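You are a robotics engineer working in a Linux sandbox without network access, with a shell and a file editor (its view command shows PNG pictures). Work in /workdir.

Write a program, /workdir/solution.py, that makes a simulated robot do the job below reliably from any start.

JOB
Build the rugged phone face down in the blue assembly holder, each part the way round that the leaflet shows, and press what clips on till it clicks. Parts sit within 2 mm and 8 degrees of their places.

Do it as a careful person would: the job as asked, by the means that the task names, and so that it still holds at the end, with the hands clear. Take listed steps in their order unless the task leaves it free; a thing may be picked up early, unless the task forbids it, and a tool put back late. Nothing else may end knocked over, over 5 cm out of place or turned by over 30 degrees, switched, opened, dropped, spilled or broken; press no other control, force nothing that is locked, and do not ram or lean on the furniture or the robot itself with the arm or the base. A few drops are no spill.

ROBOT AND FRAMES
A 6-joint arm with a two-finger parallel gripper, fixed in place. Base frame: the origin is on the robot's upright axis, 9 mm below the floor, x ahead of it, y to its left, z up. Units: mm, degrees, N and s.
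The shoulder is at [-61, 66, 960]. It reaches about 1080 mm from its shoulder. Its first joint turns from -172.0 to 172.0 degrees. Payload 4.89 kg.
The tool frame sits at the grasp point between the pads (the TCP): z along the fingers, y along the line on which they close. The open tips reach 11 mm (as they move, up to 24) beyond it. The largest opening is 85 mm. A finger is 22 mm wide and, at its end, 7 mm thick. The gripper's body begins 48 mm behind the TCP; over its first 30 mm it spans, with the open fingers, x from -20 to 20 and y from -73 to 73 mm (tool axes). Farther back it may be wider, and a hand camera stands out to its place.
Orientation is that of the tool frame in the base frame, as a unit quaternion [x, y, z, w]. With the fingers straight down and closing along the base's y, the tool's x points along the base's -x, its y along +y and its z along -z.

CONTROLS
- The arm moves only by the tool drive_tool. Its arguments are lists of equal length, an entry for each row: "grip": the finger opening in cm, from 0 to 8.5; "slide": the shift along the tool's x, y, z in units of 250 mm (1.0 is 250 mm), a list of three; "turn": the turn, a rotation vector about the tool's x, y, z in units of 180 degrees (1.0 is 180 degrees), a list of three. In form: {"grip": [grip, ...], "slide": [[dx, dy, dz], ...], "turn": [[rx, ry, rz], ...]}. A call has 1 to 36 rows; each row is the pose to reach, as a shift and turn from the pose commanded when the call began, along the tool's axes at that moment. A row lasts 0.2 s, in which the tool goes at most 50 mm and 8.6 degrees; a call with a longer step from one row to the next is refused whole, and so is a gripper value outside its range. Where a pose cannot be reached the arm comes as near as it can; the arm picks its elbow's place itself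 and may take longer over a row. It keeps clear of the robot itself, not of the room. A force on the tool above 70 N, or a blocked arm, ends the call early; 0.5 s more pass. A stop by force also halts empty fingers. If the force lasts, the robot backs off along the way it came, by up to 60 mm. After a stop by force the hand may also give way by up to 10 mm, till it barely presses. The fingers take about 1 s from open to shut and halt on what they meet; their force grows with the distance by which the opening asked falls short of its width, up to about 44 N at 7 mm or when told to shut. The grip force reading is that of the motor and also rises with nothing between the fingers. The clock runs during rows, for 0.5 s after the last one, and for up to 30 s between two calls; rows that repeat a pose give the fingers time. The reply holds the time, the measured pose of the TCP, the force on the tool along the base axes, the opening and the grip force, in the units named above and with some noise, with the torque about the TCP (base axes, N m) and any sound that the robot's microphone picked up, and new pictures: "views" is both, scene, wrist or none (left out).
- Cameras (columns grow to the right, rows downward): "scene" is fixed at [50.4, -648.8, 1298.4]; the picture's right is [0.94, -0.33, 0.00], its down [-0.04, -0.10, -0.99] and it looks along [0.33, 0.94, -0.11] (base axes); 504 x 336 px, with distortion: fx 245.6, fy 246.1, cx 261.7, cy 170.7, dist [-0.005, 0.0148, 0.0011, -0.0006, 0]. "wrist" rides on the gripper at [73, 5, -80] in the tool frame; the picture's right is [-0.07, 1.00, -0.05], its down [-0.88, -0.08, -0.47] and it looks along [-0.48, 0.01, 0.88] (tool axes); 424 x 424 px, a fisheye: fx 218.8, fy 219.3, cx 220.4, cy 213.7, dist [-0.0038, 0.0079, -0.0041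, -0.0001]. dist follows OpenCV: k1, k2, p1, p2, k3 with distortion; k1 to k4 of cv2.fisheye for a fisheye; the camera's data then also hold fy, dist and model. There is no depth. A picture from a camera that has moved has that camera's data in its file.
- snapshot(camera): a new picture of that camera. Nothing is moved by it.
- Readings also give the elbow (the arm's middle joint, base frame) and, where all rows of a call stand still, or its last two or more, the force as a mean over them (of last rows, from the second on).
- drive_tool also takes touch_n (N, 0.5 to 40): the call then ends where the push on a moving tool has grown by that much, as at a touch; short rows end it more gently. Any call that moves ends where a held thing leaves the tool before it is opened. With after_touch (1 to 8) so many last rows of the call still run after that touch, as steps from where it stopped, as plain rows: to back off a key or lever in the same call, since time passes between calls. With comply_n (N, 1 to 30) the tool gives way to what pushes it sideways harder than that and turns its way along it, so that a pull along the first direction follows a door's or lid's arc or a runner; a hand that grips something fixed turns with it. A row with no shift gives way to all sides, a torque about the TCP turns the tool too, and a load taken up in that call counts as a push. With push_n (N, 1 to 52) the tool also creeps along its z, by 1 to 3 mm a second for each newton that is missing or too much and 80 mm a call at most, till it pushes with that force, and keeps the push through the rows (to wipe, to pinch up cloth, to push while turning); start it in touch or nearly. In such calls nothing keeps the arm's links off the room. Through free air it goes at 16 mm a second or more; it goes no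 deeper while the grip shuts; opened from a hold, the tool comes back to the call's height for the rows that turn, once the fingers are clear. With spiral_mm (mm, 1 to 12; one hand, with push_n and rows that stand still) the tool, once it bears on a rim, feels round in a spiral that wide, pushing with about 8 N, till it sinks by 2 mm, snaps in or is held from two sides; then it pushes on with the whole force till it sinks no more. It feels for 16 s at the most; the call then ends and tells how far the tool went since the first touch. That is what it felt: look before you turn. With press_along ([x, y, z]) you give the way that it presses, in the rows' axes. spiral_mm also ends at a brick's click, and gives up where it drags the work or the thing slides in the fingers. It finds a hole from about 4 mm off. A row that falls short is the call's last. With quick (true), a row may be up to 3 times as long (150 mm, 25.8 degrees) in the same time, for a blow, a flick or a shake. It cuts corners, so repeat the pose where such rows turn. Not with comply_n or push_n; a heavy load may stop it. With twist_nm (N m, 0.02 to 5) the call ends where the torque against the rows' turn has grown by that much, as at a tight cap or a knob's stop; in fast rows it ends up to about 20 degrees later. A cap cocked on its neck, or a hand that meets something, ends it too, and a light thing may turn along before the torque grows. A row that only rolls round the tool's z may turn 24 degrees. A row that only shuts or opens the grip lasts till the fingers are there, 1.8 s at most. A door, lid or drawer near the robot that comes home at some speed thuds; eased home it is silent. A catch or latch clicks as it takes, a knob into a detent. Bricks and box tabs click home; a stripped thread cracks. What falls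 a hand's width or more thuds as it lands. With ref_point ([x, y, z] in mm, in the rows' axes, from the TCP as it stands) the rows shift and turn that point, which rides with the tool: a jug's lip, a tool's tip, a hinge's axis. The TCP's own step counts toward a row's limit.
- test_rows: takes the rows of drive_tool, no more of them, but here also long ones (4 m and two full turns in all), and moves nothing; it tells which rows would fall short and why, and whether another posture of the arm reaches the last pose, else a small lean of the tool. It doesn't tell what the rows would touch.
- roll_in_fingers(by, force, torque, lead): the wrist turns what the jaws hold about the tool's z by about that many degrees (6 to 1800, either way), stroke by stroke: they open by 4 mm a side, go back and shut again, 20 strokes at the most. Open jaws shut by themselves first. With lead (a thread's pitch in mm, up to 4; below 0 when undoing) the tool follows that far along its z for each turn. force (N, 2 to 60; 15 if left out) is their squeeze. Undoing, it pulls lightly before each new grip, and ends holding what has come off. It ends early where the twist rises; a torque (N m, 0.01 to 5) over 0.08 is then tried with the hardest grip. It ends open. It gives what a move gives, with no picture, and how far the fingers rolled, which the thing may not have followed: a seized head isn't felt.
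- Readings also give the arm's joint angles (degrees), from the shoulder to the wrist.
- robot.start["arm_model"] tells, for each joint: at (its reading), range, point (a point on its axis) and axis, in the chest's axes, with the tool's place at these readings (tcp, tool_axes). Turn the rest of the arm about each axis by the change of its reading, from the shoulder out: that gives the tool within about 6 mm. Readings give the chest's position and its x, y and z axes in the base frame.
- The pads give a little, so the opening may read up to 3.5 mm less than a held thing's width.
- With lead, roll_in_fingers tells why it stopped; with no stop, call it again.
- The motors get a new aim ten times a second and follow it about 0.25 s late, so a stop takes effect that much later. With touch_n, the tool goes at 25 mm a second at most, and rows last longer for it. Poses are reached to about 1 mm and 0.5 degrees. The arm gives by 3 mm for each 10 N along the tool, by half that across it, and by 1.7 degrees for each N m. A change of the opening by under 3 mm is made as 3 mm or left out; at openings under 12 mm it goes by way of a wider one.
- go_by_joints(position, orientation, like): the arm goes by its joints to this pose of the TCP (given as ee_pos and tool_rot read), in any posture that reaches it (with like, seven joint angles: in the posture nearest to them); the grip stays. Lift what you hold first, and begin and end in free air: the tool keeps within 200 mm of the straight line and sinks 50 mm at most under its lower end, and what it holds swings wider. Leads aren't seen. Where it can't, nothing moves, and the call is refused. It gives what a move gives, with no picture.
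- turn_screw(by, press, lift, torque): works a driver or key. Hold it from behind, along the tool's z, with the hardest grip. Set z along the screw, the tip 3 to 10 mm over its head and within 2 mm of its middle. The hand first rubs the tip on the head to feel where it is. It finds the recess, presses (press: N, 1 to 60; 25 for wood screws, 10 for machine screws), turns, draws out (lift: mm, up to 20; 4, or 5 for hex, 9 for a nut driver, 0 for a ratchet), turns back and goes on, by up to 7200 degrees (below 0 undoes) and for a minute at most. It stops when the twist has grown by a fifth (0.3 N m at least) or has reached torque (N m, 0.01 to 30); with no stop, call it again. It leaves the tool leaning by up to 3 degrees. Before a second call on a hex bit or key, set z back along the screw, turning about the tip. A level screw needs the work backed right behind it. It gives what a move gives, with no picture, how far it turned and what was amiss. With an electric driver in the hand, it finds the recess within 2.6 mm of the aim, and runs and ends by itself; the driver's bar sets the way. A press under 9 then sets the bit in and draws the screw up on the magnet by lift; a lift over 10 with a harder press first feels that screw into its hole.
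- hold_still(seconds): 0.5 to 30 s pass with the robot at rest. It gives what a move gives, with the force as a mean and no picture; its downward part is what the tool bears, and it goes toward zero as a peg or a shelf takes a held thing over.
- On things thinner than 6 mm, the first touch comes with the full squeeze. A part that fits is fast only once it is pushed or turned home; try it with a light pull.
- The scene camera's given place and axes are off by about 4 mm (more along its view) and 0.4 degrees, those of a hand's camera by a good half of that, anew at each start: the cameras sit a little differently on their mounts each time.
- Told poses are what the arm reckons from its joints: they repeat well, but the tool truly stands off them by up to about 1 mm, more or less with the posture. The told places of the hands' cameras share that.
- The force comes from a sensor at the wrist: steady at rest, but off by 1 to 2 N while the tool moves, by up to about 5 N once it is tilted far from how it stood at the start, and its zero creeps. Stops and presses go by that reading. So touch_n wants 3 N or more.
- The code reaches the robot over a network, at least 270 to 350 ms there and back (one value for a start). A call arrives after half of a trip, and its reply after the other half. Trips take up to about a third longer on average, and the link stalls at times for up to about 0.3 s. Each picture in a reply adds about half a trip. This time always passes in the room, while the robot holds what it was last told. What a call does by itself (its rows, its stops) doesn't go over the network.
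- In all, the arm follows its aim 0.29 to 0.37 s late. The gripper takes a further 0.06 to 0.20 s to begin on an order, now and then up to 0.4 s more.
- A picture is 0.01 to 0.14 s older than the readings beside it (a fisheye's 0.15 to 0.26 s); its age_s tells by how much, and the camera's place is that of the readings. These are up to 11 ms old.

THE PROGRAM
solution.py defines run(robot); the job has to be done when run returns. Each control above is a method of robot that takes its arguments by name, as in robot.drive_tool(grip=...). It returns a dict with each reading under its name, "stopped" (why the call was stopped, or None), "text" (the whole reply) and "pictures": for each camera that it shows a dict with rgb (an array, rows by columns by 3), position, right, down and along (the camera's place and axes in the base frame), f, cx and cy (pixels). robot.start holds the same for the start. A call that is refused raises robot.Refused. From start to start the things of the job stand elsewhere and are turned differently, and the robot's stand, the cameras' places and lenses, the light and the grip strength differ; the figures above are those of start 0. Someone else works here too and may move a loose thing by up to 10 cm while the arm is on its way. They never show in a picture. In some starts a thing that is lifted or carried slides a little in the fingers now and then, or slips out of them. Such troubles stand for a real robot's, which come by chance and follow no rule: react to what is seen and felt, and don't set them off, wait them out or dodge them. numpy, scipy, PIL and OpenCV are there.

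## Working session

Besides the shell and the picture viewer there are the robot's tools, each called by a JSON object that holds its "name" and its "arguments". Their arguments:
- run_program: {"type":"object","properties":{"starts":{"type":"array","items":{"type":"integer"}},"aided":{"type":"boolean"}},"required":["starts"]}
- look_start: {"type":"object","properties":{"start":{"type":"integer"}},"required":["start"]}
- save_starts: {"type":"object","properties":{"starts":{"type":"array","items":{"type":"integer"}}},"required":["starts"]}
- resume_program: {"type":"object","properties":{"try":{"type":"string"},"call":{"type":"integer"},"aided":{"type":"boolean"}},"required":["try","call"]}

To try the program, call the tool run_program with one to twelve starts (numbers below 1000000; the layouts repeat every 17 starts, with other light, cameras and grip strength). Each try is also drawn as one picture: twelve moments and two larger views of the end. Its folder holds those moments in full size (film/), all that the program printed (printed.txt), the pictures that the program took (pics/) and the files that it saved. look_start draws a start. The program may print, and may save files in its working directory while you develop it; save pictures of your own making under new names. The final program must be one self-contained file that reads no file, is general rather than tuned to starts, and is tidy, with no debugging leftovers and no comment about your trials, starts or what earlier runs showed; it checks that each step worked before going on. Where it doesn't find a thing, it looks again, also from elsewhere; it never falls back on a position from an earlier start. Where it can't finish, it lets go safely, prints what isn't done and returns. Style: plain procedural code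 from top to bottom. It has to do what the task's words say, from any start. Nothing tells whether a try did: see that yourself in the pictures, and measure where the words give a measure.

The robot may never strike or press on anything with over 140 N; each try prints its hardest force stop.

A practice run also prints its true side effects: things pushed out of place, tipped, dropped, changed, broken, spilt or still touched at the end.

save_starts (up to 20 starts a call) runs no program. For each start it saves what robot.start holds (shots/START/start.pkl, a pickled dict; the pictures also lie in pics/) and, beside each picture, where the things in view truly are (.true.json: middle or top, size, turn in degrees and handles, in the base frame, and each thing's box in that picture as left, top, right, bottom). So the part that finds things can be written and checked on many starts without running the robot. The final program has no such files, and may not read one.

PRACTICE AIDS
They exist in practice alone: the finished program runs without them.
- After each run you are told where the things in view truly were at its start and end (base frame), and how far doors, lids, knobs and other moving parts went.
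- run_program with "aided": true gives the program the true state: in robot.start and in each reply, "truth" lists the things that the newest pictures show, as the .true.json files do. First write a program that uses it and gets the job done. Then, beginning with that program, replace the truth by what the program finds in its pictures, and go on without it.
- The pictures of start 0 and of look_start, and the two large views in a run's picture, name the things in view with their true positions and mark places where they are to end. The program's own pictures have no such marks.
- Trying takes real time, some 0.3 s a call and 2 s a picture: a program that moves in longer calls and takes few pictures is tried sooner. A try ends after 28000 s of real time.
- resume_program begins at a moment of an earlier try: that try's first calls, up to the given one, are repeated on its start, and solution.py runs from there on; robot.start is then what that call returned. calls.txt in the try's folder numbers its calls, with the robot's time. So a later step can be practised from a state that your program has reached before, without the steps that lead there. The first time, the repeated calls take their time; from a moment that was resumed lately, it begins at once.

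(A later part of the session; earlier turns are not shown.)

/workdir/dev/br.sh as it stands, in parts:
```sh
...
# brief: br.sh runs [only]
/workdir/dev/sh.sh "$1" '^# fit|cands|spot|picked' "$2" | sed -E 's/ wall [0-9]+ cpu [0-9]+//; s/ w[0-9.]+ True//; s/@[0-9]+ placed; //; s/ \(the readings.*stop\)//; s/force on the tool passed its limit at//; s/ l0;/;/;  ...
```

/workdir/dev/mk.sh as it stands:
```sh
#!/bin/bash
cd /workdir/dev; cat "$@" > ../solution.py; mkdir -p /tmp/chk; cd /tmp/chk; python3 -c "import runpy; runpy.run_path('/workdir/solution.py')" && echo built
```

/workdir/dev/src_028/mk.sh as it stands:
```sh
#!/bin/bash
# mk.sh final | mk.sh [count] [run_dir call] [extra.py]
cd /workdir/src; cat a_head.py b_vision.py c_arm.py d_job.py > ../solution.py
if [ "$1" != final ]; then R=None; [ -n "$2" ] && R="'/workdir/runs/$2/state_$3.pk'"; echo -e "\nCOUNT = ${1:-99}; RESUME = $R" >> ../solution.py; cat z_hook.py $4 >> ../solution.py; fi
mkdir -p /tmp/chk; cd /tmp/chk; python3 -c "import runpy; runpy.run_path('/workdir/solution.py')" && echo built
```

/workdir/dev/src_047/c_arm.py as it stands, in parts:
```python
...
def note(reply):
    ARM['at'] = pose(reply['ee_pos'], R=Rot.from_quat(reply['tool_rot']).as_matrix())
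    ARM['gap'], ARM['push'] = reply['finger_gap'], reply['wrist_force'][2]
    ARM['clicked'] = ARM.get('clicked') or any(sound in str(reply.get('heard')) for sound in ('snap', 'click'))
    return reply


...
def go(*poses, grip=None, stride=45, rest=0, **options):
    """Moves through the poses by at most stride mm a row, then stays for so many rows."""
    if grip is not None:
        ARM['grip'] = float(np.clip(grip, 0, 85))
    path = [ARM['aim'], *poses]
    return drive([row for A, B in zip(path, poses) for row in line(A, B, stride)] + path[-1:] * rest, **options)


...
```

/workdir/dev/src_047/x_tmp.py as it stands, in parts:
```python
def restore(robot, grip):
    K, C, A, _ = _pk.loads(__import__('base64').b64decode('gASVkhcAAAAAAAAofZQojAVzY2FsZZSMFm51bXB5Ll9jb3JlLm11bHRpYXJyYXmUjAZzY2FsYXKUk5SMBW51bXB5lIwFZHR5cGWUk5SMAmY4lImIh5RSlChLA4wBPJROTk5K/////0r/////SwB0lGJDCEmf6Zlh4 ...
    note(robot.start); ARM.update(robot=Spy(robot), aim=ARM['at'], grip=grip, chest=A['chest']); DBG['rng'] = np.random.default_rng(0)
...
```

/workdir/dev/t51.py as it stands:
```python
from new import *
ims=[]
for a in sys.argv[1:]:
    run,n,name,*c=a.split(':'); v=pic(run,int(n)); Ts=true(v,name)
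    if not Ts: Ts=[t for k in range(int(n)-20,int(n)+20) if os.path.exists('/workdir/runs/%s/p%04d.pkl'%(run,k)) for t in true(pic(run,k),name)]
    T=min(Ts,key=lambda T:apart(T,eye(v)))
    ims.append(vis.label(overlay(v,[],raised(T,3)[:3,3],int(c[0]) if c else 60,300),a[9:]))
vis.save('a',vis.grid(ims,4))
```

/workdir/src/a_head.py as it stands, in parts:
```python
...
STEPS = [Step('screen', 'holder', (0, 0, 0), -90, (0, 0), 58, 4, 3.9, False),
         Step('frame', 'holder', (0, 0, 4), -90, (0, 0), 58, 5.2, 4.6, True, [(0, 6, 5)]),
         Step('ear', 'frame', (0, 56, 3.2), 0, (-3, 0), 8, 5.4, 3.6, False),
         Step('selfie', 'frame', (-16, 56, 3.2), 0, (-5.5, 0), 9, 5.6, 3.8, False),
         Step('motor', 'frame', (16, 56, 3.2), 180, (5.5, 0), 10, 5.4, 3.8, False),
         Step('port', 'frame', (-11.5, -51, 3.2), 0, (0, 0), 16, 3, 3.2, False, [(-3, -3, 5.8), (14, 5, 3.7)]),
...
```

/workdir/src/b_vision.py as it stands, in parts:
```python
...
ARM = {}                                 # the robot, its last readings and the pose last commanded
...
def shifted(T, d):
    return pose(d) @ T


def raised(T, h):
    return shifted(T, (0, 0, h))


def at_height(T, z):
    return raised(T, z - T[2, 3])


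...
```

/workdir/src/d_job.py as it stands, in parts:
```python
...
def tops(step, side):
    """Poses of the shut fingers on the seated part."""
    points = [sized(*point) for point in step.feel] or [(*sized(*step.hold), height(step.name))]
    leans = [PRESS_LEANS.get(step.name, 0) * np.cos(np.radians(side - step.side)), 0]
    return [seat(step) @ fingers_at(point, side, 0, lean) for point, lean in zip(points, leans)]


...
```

```bash
cd /workdir; cat src/c_arm.py; cat src/z_hook.py; cat src/mk.sh
```

```text
# ---------------------------------------------------------------- the arm

DOWN = pose(R=np.diag([1.0, -1.0, -1.0]))
SPREAD = 0.11  # how far the hand gives outward for each newton that it presses down


def note(reply):
    ARM['at'] = pose(reply['ee_pos'], R=Rot.from_quat(reply['tool_rot']).as_matrix())
    ARM['gap'], ARM['push'] = reply['finger_gap'], reply['wrist_force'][2]
    ARM['clicked'] = ARM.get('clicked') or any(sound in str(reply.get('heard')) for sound in ('snap', 'click'))
    return reply


def begin(robot):
    note(robot.start)
    ARM.update(robot=robot, aim=ARM['at'], grip=min(85.0, ARM['gap']), chest=np.array(robot.start['chest position']))


def posture(T):
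    """How far the arm stretches for this pose of the tool, and the angle of its last joint."""
    wrist = T[:3, 3] - 242 * T[:3, 2] - ARM['chest'] - (60, 0, 0)
    swing = np.arctan2(wrist[1], wrist[0]) - np.arcsin(min(1, 134 / np.hypot(*wrist[:2])))
    across = np.array([-np.sin(swing), np.cos(swing), 0])
    link = np.cross(T[:3, 2], across)
    link /= np.linalg.norm(link)
    return np.linalg.norm(wrist - 134 * across - 100 * link), np.degrees(np.arctan2(T[:3, 1] @ link, T[:3, 1] @ across))


def reachable(*poses):
    return all(stretch < 806 and abs(roll) < 171 for stretch, roll in map(posture, poses))


def within_reach(T):
    while posture(T)[0] > 800:
        T = shifted(T, -0.01 * T[:3, 3] * (1, 1, 0))
    return T


def fingers_at(point, side, gap, lean=0):
    """The tool's pose with the fingers' lowest edge at the point; a lean above 0 lifts the camera."""
    a = np.radians(lean)
    tips = pose((-11 * np.clip(lean / 25, -1, 1), 0, tip_reach(gap)))
    return pose(point, side) @ pose((0, 0, (11 - abs(tips[0, 3])) * abs(np.sin(a)))) @ DOWN @ twist([0, 0, 0, 0, a, 0]) @ inv(tips)


def line(A, B, stride):
    """Rows from A to B, turning the way that keeps the last joint within its range."""
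    turn = Rot.from_matrix(A[:3, :3].T @ B[:3, :3])
    roll = 2 * np.arctan2(*turn.as_quat()[2:])
    lean = (turn * Rot.from_rotvec([0, 0, -roll])).as_rotvec()
    roll += 2 * np.pi * np.round((np.radians(posture(B)[1] - posture(A)[1]) - roll) / (2 * np.pi))
    way = (B - A)[:3, 3]
    n = int(np.ceil(max(np.linalg.norm(way) / stride, np.degrees(np.hypot(roll, np.linalg.norm(lean))) / 8.2, 0.5)))
    return [pose(A[:3, 3] + f * way, R=A[:3, :3] @ (Rot.from_rotvec(f * lean) * Rot.from_rotvec([0, 0, f * roll])).as_matrix())
            for f in np.arange(1, n + 1) / n]


def drive(rows, **options):
    """Runs the rows and keeps track of the commanded pose. Tells whether they ran to their end."""
    for k in range(0, len(rows), 36):
        A, B = ARM['aim'], rows[k:k + 36][-1]
        steps = [inv(A) @ T for T in rows[k:k + 36]]
        reply = note(ARM['robot'].drive_tool(
            grip=[ARM['grip'] / 10] * len(steps), slide=[(D[:3, 3] / 250).tolist() for D in steps],
            turn=[(Rot.from_matrix(D[:3, :3]).as_rotvec() / np.pi).tolist() for D in steps], **options))
        off, askew = (ARM['at'] - B)[:3, 3], Rot.from_matrix(ARM['at'][:3, :3] @ B[:3, :3].T).as_rotvec()
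        if 'measured one' in reply['text']:
            ARM['aim'] = ARM['at']
        elif options:
            way = A[:3, 2] if 'push_n' in options else (B - A)[:3, 3]
            ARM['aim'] = shifted(B, way * (way @ off) / (way @ way + 1e-9))
        else:
            trust = 0.2 * (max(np.linalg.norm(D[:3, 3]) for D in steps) > 2.5)
            ARM['aim'] = pose(B[:3, 3] + off * np.where(abs(off) > 1, trust > 0, trust),
                              R=Rot.from_rotvec(askew * np.where(abs(askew) > 0.011, trust > 0, trust / 2)).as_matrix() @ B[:3, :3])
        if reply['stopped']:
            return False
    return True


def go(*poses, grip=None, stride=45, rest=0, **options):
    """Moves through the poses by at most stride mm a row, then stays for so many rows."""
    if grip is not None:
        ARM['grip'] = float(np.clip(grip, 0, 85))
    path = [ARM['aim'], *poses]
    return drive([row for A, B in zip(path, poses) for row in line(A, B, stride)] + path[-1:] * rest, **options)


def travel(T, clearance=32, **options):
    """Goes to the pose with the fingertips at least so high over the holder's plate on the way."""
    z = KIT['holder'][2, 3] + tip_reach(0) + clearance
    over = [at_height(U, z) for U in (ARM['aim'], T) if U[2, 3] < z - 1]
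    return go(*[U for U in over for _ in range(2)], T, **options)


def settle(T, tolerance, unloaded):
    """The arm stops up to half a millimetre off, differently each time: comes in anew until it stands well.

    Gives up when the upward force has grown from its unloaded reading, as then something is in the way.
    """
    for k in range(10):
        if (abs(T - ARM['at'])[:3, 3] <= np.multiply(tolerance, 1 + k / 8)).all() or ARM['push'] > unloaded + 3:
            break
        swerve = 1.8 * (tolerance[0] < 0.5)
        if not go(shifted(T, (swerve * np.cos(2.4 * k), swerve * np.sin(2.4 * k), 4)), T, stride=3):
            break


def look():
    view = make_view(ARM['robot'].snapshot(camera='wrist')['pictures']['wrist'], ARM['gap'])
    if len(CAMERA['mounts']) < 12:
        CAMERA['mounts'].append(inv(ARM['at']) @ view['told'])
        mounts = np.array(CAMERA['mounts'])
        CAMERA['mount'] = pose(mounts[:, :3, 3].mean(0), R=Rot.from_matrix(mounts[:, :3, :3]).mean().as_matrix())
    return view


def look_down(point):
    """A picture from a camera at the point, or as near to it as the arm reaches."""
    T = within_reach(pose(np.add(point, (0, -73, -80)), 90) @ DOWN)
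    go(at_height(ARM['aim'], max(ARM['aim'][2, 3], T[2, 3] - 30)), T, grip=85, rest=1)
    return look()


def bear_down(force):
    """Presses with the force. Under load the arm spreads outward, so the hand is drawn in by as much."""
    outward = ARM['aim'][:3, 3] * (1, 1, 0) / np.hypot(*ARM['aim'][:2, 3])
    return go(shifted(ARM['aim'], SPREAD * (ARM['push'] - force) * outward), stride=0.55, rest=8, push_n=force)


def touch(T, above=4, below=6):
    """Lowers the shut fingers lightly onto what lies near the pose; gives how far above the pose they stop."""
    go(raised(T, above), stride=8)
    go(raised(T, -below), stride=1, touch_n=3)
    return (ARM['at'] - T)[2, 3]

# ==== DEV HOOK
import pickle as _pk, sys as _sys, time as _time, os as _os
cv2.setNumThreads(1)
np.set_printoptions(precision=2, suppress=True, linewidth=200)
DBG = dict(calls=0, log=open('log.txt', 'w'), t0=_time.time(), dropped=[], drop=None, truth=None)
def log(*a): print('#', *a, file=DBG['log'], flush=True)
def _stack(k=2):
    fr = _sys._getframe(k); st = []
    while fr and fr.f_code.co_name not in ('run', 'build', 'install', '_install', '<module>'): st.append(fr.f_code.co_name); fr = fr.f_back
    return '/'.join([x for x in st[::-1] if x not in ('drive', 'go', 'look', '_w', '<listcomp>', 'find', '_carry', 'bear_down')])
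class Spy:
    def __init__(s, r): s.r = r; s.start = r.start; s.Refused = r.Refused
    def __getattr__(s, n):
        def f(**kw):
            st = _stack(); forced = False
            if DBG['drop'] is not None and 'carry' in st:
                way = np.linalg.norm(np.diff([[0, 0, 0]] + kw['slide'], axis=0), axis=1).cumsum()
                k = int(np.searchsorted(way, DBG['drop'] * way[-1])); DBG['drop'] = None; forced = True
                kw = {key: v[:k + 2] for key, v in kw.items()}; kw['grip'] = [g if i < k else min(8.5, ARM['gap'] / 10 + .6) for i, g in enumerate(kw['grip'])]
            r = getattr(s.r, n)(**kw); DBG['calls'] += 1
            if forced: r = dict(r, stopped='forced', text='FORCED left the tool measured one')
            if r.get('heard'): DBG['f'] = kw.get('push_n', 0)
            if n == 'snapshot':
                DBG['truth'] = r.get('truth')
                _pk.dump(dict(r['pictures'][kw['camera']], truth=r.get('truth'), gap=ARM['gap'], at=ARM['at'], CAMERA=CAMERA, KIT=_kit(), where=st), open('p%04d.pkl' % DBG['calls'], 'wb'))
                print(DBG['calls'], st, 'PIC', file=DBG['log'], flush=True)
            elif 'ee_pos' in r:
                extra = [l for l in r['text'].split('\n') if l.split(':')[0] not in ('time_s','ee_pos','tool_rot','wrist_force','mean force','moment','finger_gap','grasp_force','joint angles','elbow','chest position','chest axes','stops so far') and not l.startswith('joints allow')]
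                extra = ' | '.join(extra).replace("the force on the tool changed by as much as was asked; the commanded pose now lies on the row's line, as far along as the tool got", 'TOUCH')
                print(DBG['calls'], st, r['time_s'], {k: v for k, v in kw.items() if k not in ('grip', 'slide', 'turn')} or '', r['ee_pos'], 'F', r.get('mean force') or r['wrist_force'], 'gap %.1f' % (10 * kw.get('grip', [0])[-1]), r['finger_gap'], r['grasp_force'], extra, file=DBG['log'], flush=True)
            return r
        return f
def _kit(): return dict(KIT, built=len(KIT['built']), surveys={}, route=[], outset=[])
def _tilt(T): return np.degrees(np.arccos(min(1, T[2, 2])))
def _b(T): return '(%.1f %.1f %.1f y%.1f)' % (*T[:3, 3], yaw_of(T))
def _h(T): return '(%.0f %.0f %.0f)' % tuple((T - KIT['holder'])[:3, 3])
def _d(T): return '(%.2f %.2f %.2f y%.1f)' % (*T[:3, 3], yaw_of(T))
def _wrap(name, say):
    f = globals()[name]
    def _w(*a, **k):
        r = f(*a, **k); t = say(r, *a, **k)
        if t: log(t)
        return r
    globals()[name] = _w
_wrap('look', lambda v: v.update(truth=DBG['truth']))
_wrap('fit', lambda r, v, s, T, free, *a, **k: 'fit%d%s q%.2f' % (len(v), _d(inv(T) @ r[0]), r[1]))
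NAMES = dict(screen='screen', frame='mid frame', ear='ear sp', selfie='selfie', motor='coin', port='port board', ringer='ringer', logic='logic', large='large cam', wide='wide cam', reader='reader', shield='shield', battery='phone battery', link='link', shell='back shell', guard='guard', bumper='bumper')
def _true(name, T, views):
    ts = [(apply(inv(T), t['centre']) - (0, 0, height(name) / 2), t) for v in views for t in v['truth'] or [] if NAMES[name.split()[0]] in t['name']]
    return min(ts, key=lambda e: np.linalg.norm(e[0])) if ts else (None, None)
class Abort(Exception): pass
_wrap('size_up', lambda r, face, *a: DBG.update(sz=max(r[0], DBG['sz'] if ' ' in face else 0)) or 'sz %s%.2f' % (face.split()[-1][0] if ' ' in face else 'U', r[0]))
_wrap('changes', lambda r, v: '@%d CH %s' % (DBG['calls'], ' '.join('%.2f' % s + _h(P) for s, P in r)))
def _tracked(r, name, *a):
    if r is None: return '@%d NOTFOUND' % DBG['calls']
    off, t = _true(r[0], r[1], r[2])
    if t is None and DBG['sz'] > .8: return '@%d TRACK? %s%s' % (DBG['calls'], r[0].split()[-1], _h(r[1]))
    if t is None or np.linalg.norm(off) > 12:
        log('@%d TRACK FALSE %s%s' % (DBG['calls'], r[0], _h(r[1])))
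        if DROP: raise Abort
        return
    return '@%d TRACK %s%s t%.0f/%d err%.0f' % (DBG['calls'], r[0].split()[-1], _h(r[1]), _tilt(r[1]), t['tilt'], np.linalg.norm(off))
_wrap('track_down', _tracked)
_wrap('tip_over', lambda r, *a: '@%d TIP' % DBG['calls'])
_wrap('put_aside', lambda r, *a: '@%d ASIDE' % DBG['calls'])
def _inhand(r, view, base, held=()):
    if base != 'holder': return
    s, T = held[0]; name = [n for n in SHAPES if SHAPES[n] is s][0]; off, t = _true(name, T, [view])
    if t is None: return
    dy = (t['yaw'] - yaw_of(T) + 45) % 90 - 45 if SYMMETRY.get(name) != ROUND else 0
    if name == 'link': off += (0.8, 0, 3.3)
    if abs(off).max() > 2.4 or t['tilt'] > 4 or abs(dy) > 2: return 'SLID true %s y%.0f tilt %s' % (np.round(off, 1), dy, t['tilt'])
_wrap('realign', _inhand)
_wrap('spot', lambda r, v, n, p, radius, *a: radius == 12 and _sys._getframe(2).f_code.co_name == 'inspect' and 'spot %.2f' % r[0][0])
_wrap('candidates', lambda r, *a: '@%d cands %s' % (DBG['calls'], ' '.join('%.2f' % c[0] + _h(c[1]) for c in r[:3])))
_g = lambda r: 's%d l%d' % (r[1].side, r[1].lean)
_wrap('inspect', lambda r, *a: '@%d ' % DBG['calls'] + ('REJECT' if r is None else 'plan %s %s' % (_b(r[0]), _g(r))))
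_wrap('plan_rescue', lambda r, *a: 'NOPLAN' if r[2] is None else 'rescue %s at %.0f %.0f c%.2f' % (_g(r[1:]), *r[2].point[:2], r[0]))
_wrap('drag_clear', lambda r, *a: '@%d DRAG' % DBG['calls'])
_wrap('touch', lambda r, *a: 'touch %.2f' % r)
_wrap('rub', lambda r, x: 'RUB %.1f' % x)
_wrap('pick', lambda r, *a: '@%d PICKFAIL' % DBG['calls'] if r is None else 'picked gap %.1f' % ARM['gap'])
_wrap('place', lambda r, *a: '@%d ' % DBG['calls'] + ('placed' if r else 'LOST'))
_wrap('lies_flat', lambda r, *a: not r and 'NOTFLAT')
_wrap('clicks_home', lambda r, *a: 'click%s' % DBG.get('f') if r else 'NOCLICK')
def _save(name):
    _pk.dump((_kit(), CAMERA, {k: ARM[k] for k in ('aim', 'grip', 'chest')}, DBG['calls']), open('state_%d.pk' % DBG['calls'], 'wb'))
    return 'STATE %s %d wall %.0f cpu %.0f' % (name, DBG['calls'], _time.time() - DBG['t0'], _time.process_time())
_wrap('record', lambda r, s: _save(s.name))
_wrap('find_holder', lambda r: 'holder %s s%.3f ' % (_b(KIT['holder']), KIT['scale']) + _save('holder') if r else 'NOHOLDER')
_c = carry
def _carry(step, grasp, T):
    if step not in DBG['dropped'] and DBG['rng'].random() < DROP * (1 + 1.3 * (step.name == 'shell')) and (DROP < 1 or step.name not in LARGE): DBG['drop'] = DBG['rng'].random(); DBG['dropped'].append(step)
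    return _c(step, grasp, T)
carry = _carry
_run = run
def run(robot):
    DBG['rng'] = np.random.default_rng(int(robot.start['pictures']['wrist']['rgb'].sum()))
    _i = install
    def _install(s, *a):
        try: ok = _i(s, *a)
        except Abort: ok = False
        return ok or log('GAVEUP') or DROP > 0 and s.name not in ('screen', 'frame', 'logic', 'shell')
    globals()['install'] = _install
    _r = record
    def _record(s):
        _r(s)
        if len(KIT['built']) >= COUNT: raise SystemExit
    globals()['record'] = _record
    try: _run(Spy(robot))
    except SystemExit: pass
    except Exception as e:
        import traceback; log('CRASH', repr(e)[:150], [(f.name, f.lineno) for f in traceback.extract_tb(e.__traceback__)][-4:])
_wrap('lay_over', lambda r, *a: '@%d TOPPLE' % DBG['calls'])
_wrap('lies_straight', lambda r, *a: not r and 'NOTSTRAIGHT')
_wrap('realign', lambda r, v, base, held=(): base == 'logic' and ('link' + _d(inv(seat(STEPS[13])) @ held[0][1]) if held else 'board' + _d(inv(seat(STEPS[7])) @ KIT['logic'])))
#!/bin/bash
# mk.sh final | mk.sh [count] [drop probability] [extra.py]
cd /workdir/src; cat a_head.py b_vision.py c_arm.py d_job.py > ../solution.py
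if [ "$1" != final ]; then echo -e "\nCOUNT = ${1:-99}; DROP = ${2:-0}" >> ../solution.py; cat z_hook.py $3 >> ../solution.py; fi
mkdir -p /tmp/chk; cd /tmp/chk; python3 -c "import runpy; runpy.run_path('/workdir/solution.py')" && echo built
```

```bash
cd /workdir; ls runs/049_start237 | grep -v pkl | head -40; grep -n 'force on the tool' runs/049_start237/log.txt | cut -c1-300; tail -5 runs/049_start237/printed.txt; cd dev; python3 t51.py 049_start238:435:motor:40 049_start238:427:motor:40 049_start239:318:motor:40 049_start239:322:motor:40 049_start232:1013:bumper:40 049_start232:1017:bumper:40 049_start232:1260:bumper:40 049_start232:1264:bumper:40
```

```text
calls.txt
film
film.png
log.txt
pics
printed.txt
solution.py
state_131.pk
state_158.pk
state_188.pk
state_222.pk
state_259.pk
state_30.pk
state_354.pk
state_392.pk
state_503.pk
state_540.pk
state_571.pk
state_604.pk
state_633.pk
state_663.pk
state_765.pk
state_801.pk
state_834.pk
state_868.pk
state_907.pk
state_940.pk
state_99.pk
564:353 seated/lies_flat/touch 787.2 {'touch_n': 3} [630.4, 396.6, 794.5] F [-0.5, 0.3, 5.0] gap 0.0 0.0 48.7 stopped in row 10: the force on the tool passed its limit at 93 N (the readings are from after the stop); the commanded pose is now the measured one
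The phone is built.
```

View /workdir/pics/a.png

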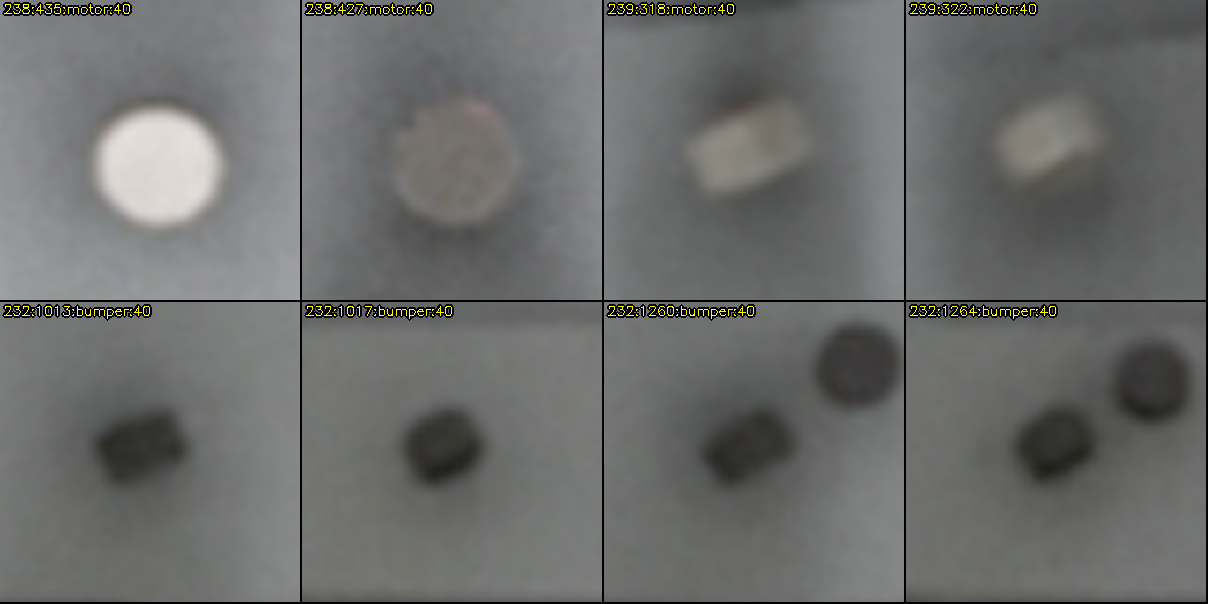

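```bash
cd /workdir; grep 'passed its limit' runs/0[345]*/log.txt | sed -E 's/runs\///; s/\/log.txt//; s/\(the readings.*//; s/stopped in //; s/the force on the tool passed its limit at//' | cut -c1-200; sed -n 545,570p runs/049_start237/log.txt | cut -c1-200
```

```text
030_start14:77  158.3 {'push_n': 35} [550.7, 295.7, 762.1] F [-4.69, 4.62, 19.21] gap 51.3 62.7 2.0 row 6:  70 N 
032_start0:238 seated/clicks_home 510.1 {'push_n': 34} [679.9, 379.7, 791.6] F [-7.62, -2.3, 30.32] gap 0.0 0.0 34.1 heard: snap | row 3:  70 N 
034_start6:122 seated/clicks_home 239.4 {'push_n': 34} [641.4, 360.9, 786.6] F [-7.52, -2.62, 31.0] gap 0.0 0.0 49.7 heard: snap | row 3:  70 N 
034_start7:120 seated/clicks_home 246.2 {'push_n': 43} [672.6, 462.3, 787.5] F [-9.44, -2.75, 37.87] gap 0.0 0.0 38.8 heard: snap | row 3:  70 N 
037_start203:634 place 1268.7 {'touch_n': 3} [626.8, 391.0, 800.1] F [0.4, 0.6, 2.2] gap 2.6 8.4 33.9 row 12:  70 N 
037_start208:497 seated/clicks_home 1013.7 {'push_n': 26} [715.1, 359.3, 778.4] F [1.41, 0.73, 26.39] gap 0.0 0.0 34.0 row 10:  70 N 
037_start208:503 seated/clicks_home 1032.8 {'push_n': 26} [714.1, 358.8, 778.1] F [0.75, -0.47, 26.12] gap 0.0 0.0 33.7 row 7:  70 N 
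049_start237:353 seated/lies_flat/touch 787.2 {'touch_n': 3} [630.4, 396.6, 794.5] F [-0.5, 0.3, 5.0] gap 0.0 0.0 48.7 row 10:  93 N 
338 pick 756.4  [546.0, 644.5, 787.4] F [1.57, 0.87, 0.84] gap 9.3 15.4 31.1 
339 pick 757.8  [546.0, 644.8, 799.2] F [1.3, 0.6, 0.3] gap 9.3 15.4 31.5 
# picked gap 15.4
340 place/carry/travel 762.8  [630.1, 397.5, 797.4] F [1.67, 1.07, 0.87] gap 9.3 15.4 31.0 
341 place PIC
# fit1(-0.19 0.21 0.00 y-0.1) q0.44
# fit1(0.55 0.11 0.00 y-0.0) q0.83
342 place/settle 765.9  [629.7, 396.3, 796.7] F [1.3, 0.7, 0.8] gap 9.3 15.4 31.0 
343 place/settle 767.7  [630.0, 397.4, 796.5] F [1.4, 0.6, 0.3] gap 9.3 15.4 31.5 
344 place/settle 769.4  [630.7, 396.2, 796.6] F [1.5, 0.8, 0.3] gap 9.3 15.4 31.3 
345 place/settle 771.1  [630.7, 396.4, 796.6] F [1.7, 1.4, 0.6] gap 9.3 15.4 31.3 
346 place/settle 772.9  [629.9, 396.7, 796.7] F [1.8, 0.7, 0.6] gap 9.3 15.4 31.4 
347 place 775.8 {'touch_n': 3} [629.7, 396.8, 791.3] F [1.9, 0.3, 1.2] gap 9.3 15.4 30.7 stopped in row 10: TOUCH
348 place 777.8 {'push_n': 1.5} [629.8, 396.8, 791.3] F [1.78, 0.52, 1.22] gap 9.3 15.4 31.2 
349 place/let_go 779.7  [629.7, 397.0, 791.1] F [1.53, 0.86, 2.58] gap 19.4 19.2 0.0 
350 place/let_go 781.2  [629.7, 396.9, 805.3] F [1.3, 0.4, 0.4] gap 19.4 19.2 0.0 
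# @350 placed
351 seated/lies_flat 783.1  [629.6, 396.9, 804.3] F [1.17, 0.77, 0.21] gap 0.0 0.0 43.9 
352 seated/lies_flat/touch 784.3  [629.8, 397.0, 798.3] F [1.5, 0.3, 0.7] gap 0.0 0.0 43.7 
353 seated/lies_flat/touch 787.2 {'touch_n': 3} [630.4, 396.6, 794.5] F [-0.5, 0.3, 5.0] gap 0.0 0.0 48.7 stopped in row 10: the force on the tool passed its limit at 93 N (the readings are from after
# touch -0.43
354 seated/lies_flat 788.5  [630.0, 396.7, 805.0] F [1.6, 0.6, 0.3] gap 0.0 0.0 43.1 
# STATE ringer 354 wall 872 cpu 176
# @354 cands 1.02(-11 322 3) 0.62(-3 237 3) 0.61(24 133 3)
355 inspect/look_over/travel 801.5  [623.5, 730.2, 815.7] F [0.6, 1.0, 1.3] gap 85.0 85.1 0.0 
356 inspect/look_over/travel 802.9  [623.5, 729.9, 814.1] F [0.8, 1.0, 1.0] gap 85.0 85.1 0.1 
```

```bash
cd /workdir; cat src/b_vision.py
```

```text
# ---------------------------------------------------------------- state

CAMERA = dict(fix=np.eye(4), mounts=[])  # the wrist camera's told place on the hand, and its correction
ARM = {}                                 # the robot, its last readings and the pose last commanded
KIT = dict(scale=1.0, built=[], levels={}, surveys={}, route=[])  # its size against SHAPES, and what is known of its parts

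# ---------------------------------------------------------------- geometry


def pose(p=(0, 0, 0), yaw=0.0, R=None):
    T = np.eye(4)
    T[:3, 3] = p
    T[:3, :3] = Rot.from_euler('z', yaw, degrees=True).as_matrix() if R is None else R
    return T


def twist(d):
    return pose(d[:3], R=Rot.from_rotvec(d[3:6]).as_matrix())


def inv(T):
    return np.linalg.inv(T)


def apply(T, points):
    return np.asarray(points, float) @ T[:3, :3].T + T[:3, 3]


def shifted(T, d):
    return pose(d) @ T


def raised(T, h):
    return shifted(T, (0, 0, h))


def at_height(T, z):
    return raised(T, z - T[2, 3])


def yaw_of(T):
    return np.degrees(np.arctan2(T[1, 0] - T[0, 1], T[0, 0] + T[1, 1]))


def apart(A, B):
    return np.linalg.norm((A - B)[:2, 3])


def first(entry):
    return entry[0]


def second(entry):
    return entry[1]


def sized(*lengths):
    return KIT['scale'] * np.array(lengths, float).squeeze()


def height(name):
    return sized(max(block[7] for block in SHAPES[name]))


def tip_reach(gap):
    """How far the fingertips reach beyond the TCP at this opening."""
    return np.interp(gap, (0, 10, 20, 30, 40, 50, 60, 70, 78, 85),
                     (24.1, 24.4, 24.35, 23.8, 22.8, 21.2, 19.1, 16.4, 13.7, 11.0))

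# ---------------------------------------------------------------- the wrist camera


def make_view(picture, gap):
    axes = np.stack([picture['right'], picture['down'], picture['along']], 1)
    return dict(told=pose(picture['position'], R=Rot.from_matrix(axes).as_matrix()), gap=gap,
                rgb=picture['rgb'].astype(np.float32) / np.float32(CAMERA.get('cast', 1)), k=picture['dist'],
                f=np.array([picture['f'], picture['fy']]), c=np.array([picture['cx'], picture['cy']]))


def eye(view):
    return view['told'] @ CAMERA['fix']


def hand(view):
    return view['told'] @ inv(CAMERA['mount'])


def bend(view, angle):
    return np.polyval([*view['k'][::-1], 1], angle * angle)


def pixels(view, points):
    """Where points given in the camera's axes lie in the picture."""
    r = np.hypot(points[..., 0], points[..., 1]) + 1e-9
    angle = np.arctan2(r, points[..., 2])
    return view['c'] + view['f'] * points[..., :2] * (angle * bend(view, angle) / r)[..., None]


def rays(view, uv):
    q = (uv - view['c']) / view['f']
    angle = r = np.linalg.norm(q, axis=-1) + 1e-9
    for _ in range(4):
        angle = r / bend(view, angle)
    return np.concatenate([q * (np.sin(angle) / r)[..., None], np.cos(angle)[..., None]], -1)


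def clear_pixels(view):
    """The pixels that show neither the gripper nor the lens's rim."""
    if 'clear' not in view:
        n = len(view['rgb'])
        view['clear'] = cv2.circle(np.zeros((n, n), np.uint8), (n // 2, n // 2), int(0.51 * n), 1, -1)
        to_eye = inv(CAMERA['mount'] @ CAMERA['fix'])
        g, tip = view['gap'] / 2, tip_reach(view['gap'])
        links = ((12, [(g - 0.4, tip + 0.8), (g + 9, tip + 0.8), (g + 9, tip - 38), (g - 0.4, tip - 38)]),
                 (15, [(g + 1, tip - 33), (g + 26, tip - 33), (g + 26, tip - 60), (g + 1, tip - 60)]),
                 (20, [(g - 1, tip - 45), (g + 34, tip - 45), (g + 56, -70), (g / 3, -70)]),
                 (22, [(0, -54), (80, -54), (80, -85), (0, -85)]))
        for side in BOTH:
            for x, profile in links:
                corners = [(a, side * y, z) for a in (-x, x) for p, q in zip(profile, profile[1:] + profile[:1])
                           for y, z in np.linspace(p, q, 4)]
                uv = np.round(16 * pixels(view, apply(to_eye, corners))).astype(np.int32)
                cv2.fillConvexPoly(view['clear'], cv2.convexHull(uv), 0, shift=4)
    return view['clear']

# ---------------------------------------------------------------- drawing shapes


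def blur(image, sigma):
    return cv2.GaussianBlur(image, (0, 0), sigma).reshape(image.shape)


@lru_cache(maxsize=None)
def outline(x, y, w, h, r, slant=0.0):
    r = max(0.01, min(r, w / 2, h / 2))
    corners = []
    for k, (sx, sy) in enumerate(((1, 1), (-1, 1), (-1, -1), (1, -1))):
        a = (k + np.linspace(0, 1, 7 if r > 1.2 else 3)) * np.pi / 2
        corners += list(np.stack([sx * (w / 2 - r) + r * np.cos(a), sy * (h / 2 - r) + r * np.sin(a)], 1))
    xy = np.concatenate([np.linspace(a, b, int(np.ceil(np.linalg.norm(b - a) / 6 - 1e-6)), endpoint=False)
                         for a, b in zip(corners, corners[1:] + corners[:1])])
    xy[:, 0] += slant * xy[:, 1]
    return xy + (x, y)


def lifted(xy, z):
    return np.column_stack([xy, np.full(len(xy), z)])


def edge_points(shape):
    return KIT['scale'] * np.concatenate([lifted(outline(*b[1:6], *b[8:]), z) for b in shape for z in b[6:8]])


def paint(canvas, project, shape, camera, faces, owner):
    """Fills each face of the shape with its number in faces, as seen from the point camera."""
    def corners(xy, z):
        return np.round(16 * np.clip(project(KIT['scale'] * lifted(xy, z)), -2e4, 2e4)).astype(np.int32)

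    def fill(polygons, colour, face):
        if len(polygons):
            cv2.fillPoly(canvas, polygons, faces.setdefault((owner, colour, face), len(faces)), shift=4)

    camera = np.divide(camera, KIT['scale'])
    for colour, x, y, w, h, r, z0, z1, *slant in shape:
        xy = outline(x, y, w, h, r, *slant)
        if z1 < z0:
            r = min(r, w / 2, h / 2)
            floor = xy + (camera[:2] - xy) * (z0 - z1) / (camera[2] - z1) - (x, y)
            core = np.clip(floor, (r - w / 2, r - h / 2), (w / 2 - r, h / 2 - r))
            floor = core + (floor - core) * np.minimum(1, r / (np.linalg.norm(floor - core, axis=1)[:, None] + 1e-9))
            fill([corners(xy, z0)], colour, 'pocket')
            fill([corners(floor + (x, y), z0)], colour, 'top')
            continue
        top = corners(xy, z1)
        if z1 > z0:
            foot, edge = corners(xy, z0), np.roll(xy, -1, 0) - xy
            facing = edge[:, 1] * (camera[0] - xy[:, 0]) > edge[:, 0] * (camera[1] - xy[:, 1])
            crosswise = abs(edge[:, 0]) > abs(edge[:, 1])
            walls = np.stack([top, np.roll(top, -1, 0), np.roll(foot, -1, 0), foot], 1)
            fill(walls[facing & crosswise], colour, 'end')
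            fill(walls[facing & ~crosswise], colour, 'side')
        fill([top], colour, 'top')


def draw(things, size, softness):
    """The share of each pixel that each face covers, the faces, and their usual colours."""
    w, h = size
    fine = 8 if w * h < 9000 else 4
    canvas = np.zeros((h * fine, w * fine), np.uint8)
    faces = {(None, 'back', 'top'): 0}
    for owner, (shape, project, camera) in enumerate(things):
        paint(canvas, lambda points: (project(points) + 0.5) * fine - 0.5, shape, camera, faces, owner)
    cell = (np.arange(h * fine) // fine * w)[:, None] + np.arange(w * fine) // fine
    shares = np.bincount((cell * len(faces) + canvas).ravel(), minlength=w * h * len(faces)) / fine ** 2
    usual = np.float32([np.multiply(COLOURS[colour], SHADES[face]) for _, colour, face in faces])
    return blur(np.float32(shares).reshape(h, w, -1), softness), list(faces), usual

# ---------------------------------------------------------------- finding a shape in a picture

HUES = np.float32([[0.58, 0.71, 0.41], [0.58, -0.71, 0.41], [0.58, 0, -0.82]])  # to brightness, redness, yellowness
GRAIN = np.float32([40, 5, 5])  # the variance in each of these that means nothing
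UNSEEN = -1.0
DIMMEST = 0.4  # the share of the light that is left in the deepest shadow
SMALL = 16  # how far a small part reaches from its middle, at most


def plan_view(view, around, n, cell, softness):
    """The level of the pose around as a map of n cells each way: its colours, what is in sight, and its points."""
    x, y = np.meshgrid(*[np.arange(-n, n + 1) * cell] * 2)
    points = np.dstack([x, y, 0 * x]) + around[:3, 3]
    uv = np.float32(pixels(view, apply(inv(eye(view)), points)))
    seen = np.float32(cv2.remap(clear_pixels(view), uv, None, cv2.INTER_NEAREST))
    return cv2.remap(blur(view['rgb'], softness), uv, None, cv2.INTER_LINEAR) * seen[..., None], seen, points


def spot_holder(view, around):
    """The pose of a blue rectangle of about the holder's size at the level of the pose around, or None."""
    image, _, points = plan_view(view, around, 150, 2, 1)
    for blueness in (1.6, 1.3, 2.0):
        blue = np.uint8(image[..., 2] > blueness * image[..., 0] + 5)
        for patch in cv2.findContours(blue, cv2.RETR_EXTERNAL, cv2.CHAIN_APPROX_NONE)[0]:
            (u, v), (w, h), angle = cv2.minAreaRect(patch)
            share = 2 * np.sort((w, h)) / SHAPES['holder'][0][3:5]
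            if 0.7 < share.min() and share.max() < 1.3 and cv2.contourArea(patch) > 0.7 * w * h:
                return pose(points[0, 0] + (2 * u, 2 * v, 0), angle + 90 * (w > h))
    return None


@lru_cache(maxsize=None)
def extent(name):
    return max(np.linalg.norm(outline(*b[1:6]), axis=1).max() for b in SHAPES[name])


def edge_directions(image):
    """The direction of the edge at each pixel, as a vector at twice its angle; sharp edges all count alike."""
    slope = cv2.Sobel(image, -1, 1, 0, scale=1 / 8) + 1j * cv2.Sobel(image, -1, 0, 1, scale=1 / 8)
    field = (slope * slope).sum(-1)
    field /= abs(field) + 2 * GRAIN[0]
    return np.dstack([field.real, field.imag])


def likeness(image, edges, seen, name, yaw, cell, softness):
    """How well the part, seen from above, would explain the map at each place (1 at best).

    Small parts are judged by brightness and hue; large ones, which mirror the lamps, by edges and hue.
    """
    half, turn = int(extent(name) / cell) + 6, pose(yaw=yaw)
    things = [(SHAPES[name], lambda p: apply(turn, p)[:, :2] / cell + half, (0, 0, 1e5))]
    shares, _, usual = draw(things, (2 * half + 1,) * 2, softness)
    region = cv2.dilate(np.float32(shares.max(-1) < 0.8), cv2.getStructuringElement(cv2.MORPH_ELLIPSE, (9, 9)))
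    area, norm = region.sum(), np.linalg.norm(shares[..., 0] * region)
    back, front = shares[..., 0] * region / norm, shares[..., 1:] @ usual[1:] @ HUES * region[..., None]

    def total(a, kernel):
        return cv2.matchTemplate(np.float32(a), np.float32(kernel), cv2.TM_CCORR)

    def unexplained(channels):
        """The share of the pattern that is left with the best background and the best strength of the part."""
        match, weight, misfit, spread, least = 0, 1, 0, 0, 0.6
        for c in channels:
            shown, shared = image[..., c], (front[..., c] * back).sum()
            power, ground = total(shown * shown, region) + area * GRAIN[c], total(shown, back)
            match += total(shown, front[..., c] - back * shared)
            weight += ((front[..., c] - back * shared) ** 2).sum()
            misfit += power - ground ** 2
            spread += power - total(shown, region) ** 2 / area
            if c == 0:
                least *= np.maximum(DIMMEST, (ground - shared) / norm / (COLOURS['back'] @ HUES)[0])
        gain = np.clip(match / weight, least, 1.8)
        return (misfit - gain * (2 * match - gain * weight)) / spread

    if extent(name) < SMALL:
        left, needed = unexplained([0]) * unexplained([1, 2]), 0.98
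    else:
        drawn = edge_directions(shares @ usual)
        match = sum(total(edges[..., c], drawn[..., c]) for c in (0, 1))
        strength = np.sqrt((total((edges * edges).sum(-1), region) + 0.02 * area) * (drawn * drawn).sum())
        left, needed = (1 - match / strength) * np.maximum(0.9, unexplained([1, 2])), 0.75
    return np.pad(np.where(total(seen, region) > needed * area, np.maximum(1 - left, -0.9), UNSEEN), half)


def spot(view, name, places, radius, count=1):
    """For each place, the likeliest poses of the part lying level within the radius, as (likeness, pose)."""
    grain = (eye(view)[2, 3] - places[0][2, 3]) / view['f'][0]
    cell = max(grain, min(1.5 + radius / 165, extent(name) / 20))
    top, symmetry = height(name), SYMMETRY.get(name, 1)
    yaws = np.linspace(0, 360 / symmetry, int(np.ceil(2.6 * extent(name) / cell / symmetry)), endpoint=False)
    rim = int(extent(name) / cell) + 6
    maps = [plan_view(view, raised(P, top), int(radius / cell) + rim, cell, 0.8 * cell / grain) for P in places]
    image, seen, _ = map(np.concatenate, zip(*maps))
    edges = edge_directions(image) * cv2.erode(seen, np.ones((3, 3)))[..., None]
    image, softness = image @ HUES, np.hypot(0.8, 0.7 * grain / cell)
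    scores = np.array([likeness(image, edges, seen, name, yaw, cell, softness) for yaw in yaws])
    found = []
    for (_, _, points), score in zip(maps, np.split(scores, len(maps), 1)):
        score, points = score[:, rim:-rim, rim:-rim], points[rim:-rim, rim:-rim] - (0, 0, top)
        best = score.max(0)
        peaks = np.argwhere(best == cv2.dilate(best, np.ones((rim, rim))))
        peaks = peaks[np.argsort(-best[tuple(peaks.T)])[:count]]
        found += [(best[i, j], pose(points[i, j], yaws[score[:, i, j].argmax()])) for i, j in peaks]
    return found

# ---------------------------------------------------------------- fitting a shape to pictures

SLIDE, SINK, TILT, TURN, SCALE, MOUNT = (0, 1), (2,), (3, 4), (5,), (6,), (7, 8, 9, 10, 11, 12)


def window(view, shape, T):
    """The corner of a box round the thing in the picture, and which of the box's pixels count."""
    uv = pixels(view, apply(inv(eye(view)) @ T, edge_points(shape)))
    low, high = np.clip([np.floor(uv.min(0)) - 7, np.ceil(uv.max(0)) + 8], 0, len(view['rgb'])).astype(int)
    if (high - low).min() < 8:
        return low, np.zeros((1, 1))
    mask = np.zeros((high - low)[::-1], np.uint8)
    cv2.fillConvexPoly(mask, cv2.convexHull(np.round(uv - low).astype(np.int32)), 1)
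    mask = cv2.dilate(mask, cv2.getStructuringElement(cv2.MORPH_ELLIPSE, (9, 9)))
    return low, np.float32(mask * clear_pixels(view)[low[1]:high[1], low[0]:high[0]])


def detail(image, mask):
    """The edges within the mask, without the slow changes that light and shadow bring."""
    m = mask[..., None]
    return (blur(image * m, 0.6) / (blur(m, 0.6) + 1e-6) - blur(image * m, 3.0) / (blur(m, 3.0) + 1e-6))[mask > 0]


def tint(shares, usual, image, mask):
    """Colours the drawn faces like the image: gives the colours and each pixel's contrast, misfit and weight."""
    on = mask > 0
    drawn, shown = detail(shares, mask), detail(image, mask)
    usual = usual * image[on].mean(0) / (shares[on] @ usual).mean(0)
    weight, contrast = np.ones((2, len(shown), 1), np.float32)
    sums = np.zeros(mask.shape + (2,), np.float32)
    for _ in range(3):
        A = drawn * contrast
        colours = usual + np.linalg.solve((A * weight).T @ A + 0.05 * np.eye(len(usual)), (A * weight).T @ (shown - A @ usual))
        model = drawn @ colours
        sums[on] = np.stack([(model * shown).sum(1), (model * model).sum(1)], 1)
        local = blur(sums, 7)[on] + 0.15 * sums[on][:, 1].mean() + 1e-6
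        contrast = np.clip(local[:, :1] / local[:, 1:], 0.4, 1.8)
        misfit = shown - contrast * model
        error = (misfit * misfit).sum(1, keepdims=True)
        noise = 6 * np.median(error) + 0.15 * (shown * shown).sum(1).mean() + 1e-6
        weight = 1 / (1 + error / noise)
    return np.float32(colours), contrast, misfit, weight / noise, 1 - error.sum() / ((shown * shown).sum() + 1e-6)


def compare(view, things, which, softness):
    """Normal equations for one thing's shift, turn and scale and the camera's shift and turn; and the fit's quality."""
    shape, T = things[which]
    low, mask = window(view, shape, T)
    if mask.sum() < 40:
        return np.zeros((13, 13)), np.zeros(13), 0.0
    (h, w), on, to_eye = mask.shape, mask > 0, inv(eye(view))
    image = (blur(view['rgb'], softness) if softness else view['rgb'])[low[1]:low[1] + h, low[0]:low[0] + w]
    shares, faces, usual = draw([(s, lambda p, C=to_eye @ U: pixels(view, apply(C, p)) - low, inv(to_eye @ U)[:3, 3])
                                 for s, U in things], (w, h), np.hypot(softness, 0.7))
    colours, contrast, misfit, weight, quality = tint(shares, usual, image, mask)
    own = shares[on] @ np.float32([owner == which for owner, _, _ in faces]) > 0.01
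    to_thing = inv(to_eye @ T)
    sight = rays(view, np.stack(np.meshgrid(np.arange(w), np.arange(h)), -1) + low)
    drop = sized(max(block[7] for block in shape)) - 1 - to_thing[2, 3]
    points = sight * np.clip(drop / np.minimum(sight @ to_thing[2, :3], -1e-3), 20, 900)[..., None]
    uv = pixels(view, points)
    flow = np.stack([(pixels(view, points + 0.01 * e) - uv) / 0.01 for e in np.eye(3)], -1)
    down, right = np.gradient(shares @ colours, axis=(0, 1))
    change = -(right[..., None] * flow[..., None, 0, :] + down[..., None] * flow[..., None, 1, :])
    change = detail(np.float32(change).reshape(h, w, 9), mask).reshape(-1, 3, 3) * contrast[..., None]
    P = points[on][:, None]
    Q, moved = apply(to_thing, P), change @ to_thing[:3, :3].T
    J = np.concatenate([moved, np.cross(Q, moved), (moved * Q).sum(-1, keepdims=True), -change, -np.cross(P, change)], -1)
    weighted = (J * (weight * own[:, None])[..., None]).reshape(-1, 13).T
    return weighted @ J.reshape(-1, 13), weighted @ misfit.ravel(), quality


def fit(views, shape, T, free, under=(), over=(), softnesses=(1.5, 0)):
    """Moves the shape, between the things under and over it, until it matches the views."""
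    free = list(free)
    for softness in softnesses:
        for _ in range(12):
            things = [*under, (shape, T), *over]
            H, g, quality = map(sum, zip(*[compare(view, things, len(under), softness) for view in views]))
            step = np.zeros(13)
            step[free] = np.linalg.solve(H[np.ix_(free, free)] + 1e-3 * np.eye(len(free)), g[free])
            size = abs(step * (1, 1, 1, 20, 20, 20, 50, 1, 1, 1, 100, 100, 100)).max()
            step /= max(1, size / 5)
            T = T @ twist(step[:6])
            KIT['scale'] *= 1 + step[6]
            CAMERA['fix'] = CAMERA['fix'] @ twist(step[7:])
            if size < 0.02 + 0.04 * softness:
                break
    return T, quality / len(views)
```

```bash
cd /workdir; cat dev/xs.sh | cut -c1-400; cat > dev/x_spike.py <<'E'
def run(robot):
    restore(robot, 0)
    rng = np.random.default_rng(1)
    step = STEPS[6]
    T0 = tops(step, 180)[0]
    T0 = min((tops(step, s)[0] for s in (0, 180)), key=lambda T: abs(T - ARM['aim'])[:3, :3].max())
    spikes = []
    for k in range(400):
        d = rng.uniform(-1, 1, 2) * (1 if k % 2 else 4)
        T = shifted(T0, (*d, 0))
        go(raised(T, 4), stride=8)
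        A = ARM['aim']
        n = 10
        r = note(ARM['robot'].drive_tool(grip=[0] * n, slide=[[0, 0, (i + 1) / 250] for i in range(n)], turn=[[0, 0, 0]] * n, touch_n=3))
        ARM['aim'] = ARM['at'] if 'measured one' in r['text'] else at_height(A, ARM['at'][2, 3])
        if 'passed its limit' in r['text']:
            spikes.append((k, d.round(1).tolist(), r['text'].split('limit at')[1][:6]))
    go(raised(ARM['aim'], 20))
    print(spikes)
E
dev/xs.sh 049_start237/state_354.pk dev/x_spike.py
```

```text
#!/bin/bash
# xs.sh state.pk file.py : dev build whose restore(robot, grip) loads that state
cd /workdir; python3 - "$1" "$2" <<'P'
import base64,sys
b=base64.b64encode(open('/workdir/runs/'+sys.argv[1],'rb').read()).decode()
open('/workdir/src/x_tmp.py','w').write('''
def restore(robot, grip):
    K, C, A, _ = _pk.loads(__import__('base64').b64decode('%s')); KIT.update(K, built=STEPS[:K['built']]); CAMERA.update(C)
    note(robot.start); ARM.update(robot=Spy(robot), aim=ARM['at'], grip=grip, chest=A['chest']); DBG['rng'] = np.random.default_rng(0)
'''%b+open(sys.argv[2]).read())
P
src/mk.sh 99 0 x_tmp.py
built
```

{"name": "resume_program", "arguments": {"try": "049_start237", "call": 354}}

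```text
start 237: the program ran to its end; ended at 2148 s after 801 calls; force stops 1, the hardest at 93 N; side effects: none; picture: runs/050_start237/film.png
truly, at the start (base frame, mm): touch screen module middle [539.0, 732.0, 763.0], turned -85.0 degrees; logic board middle [667.0, 736.0, 762.0], turned 97.0 degrees; rugged phone battery middle [675.0, 651.0, 764.0], turned -87.0 degrees; metal mid frame middle [544.0, 645.0, 763.0], turned -87.0 degrees; orange back shell middle [548.0, 561.0, 766.0], turned -87.0 degrees
truly, at the end (base frame, mm): touch screen module middle [679.0, 413.0, 760.0], turned -88.0 degrees; red selfie camera middle [732.0, 430.0, 768.0], turned 92.0 degrees; ear speaker middle [733.0, 414.0, 767.0], turned 92.0 degrees; coin motor middle [733.0, 399.0, 767.0], turned 40.0 degrees; ringer speaker middle [631.0, 399.0, 768.0], turned -90.0 degrees; green port board middle [631.0, 423.0, 768.0], turned -88.0 degrees; metal mid frame middle [679.0, 413.0, 764.0], turned -88.0 degrees; orange link strip middle [679.0, 570.0, 763.0], turned -87.0 degrees; orange back shell middle [548.0, 561.0, 766.0], turned -87.0 degrees; black rubber bumper middle [714.0, 170.0, 764.0], turned 109.0 degrees; module board middle [681.0, 186.0, 755.0], turned -71.0 degrees; phone parts board middle [597.0, 647.0, 758.0], turned -87.0 degrees; leaflet middle [973.0, 361.0, 889.0], turned -88.0 degrees; square microscope column middle [620.0, -7.0, 774.0], turned -88.0 degrees
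[]
```

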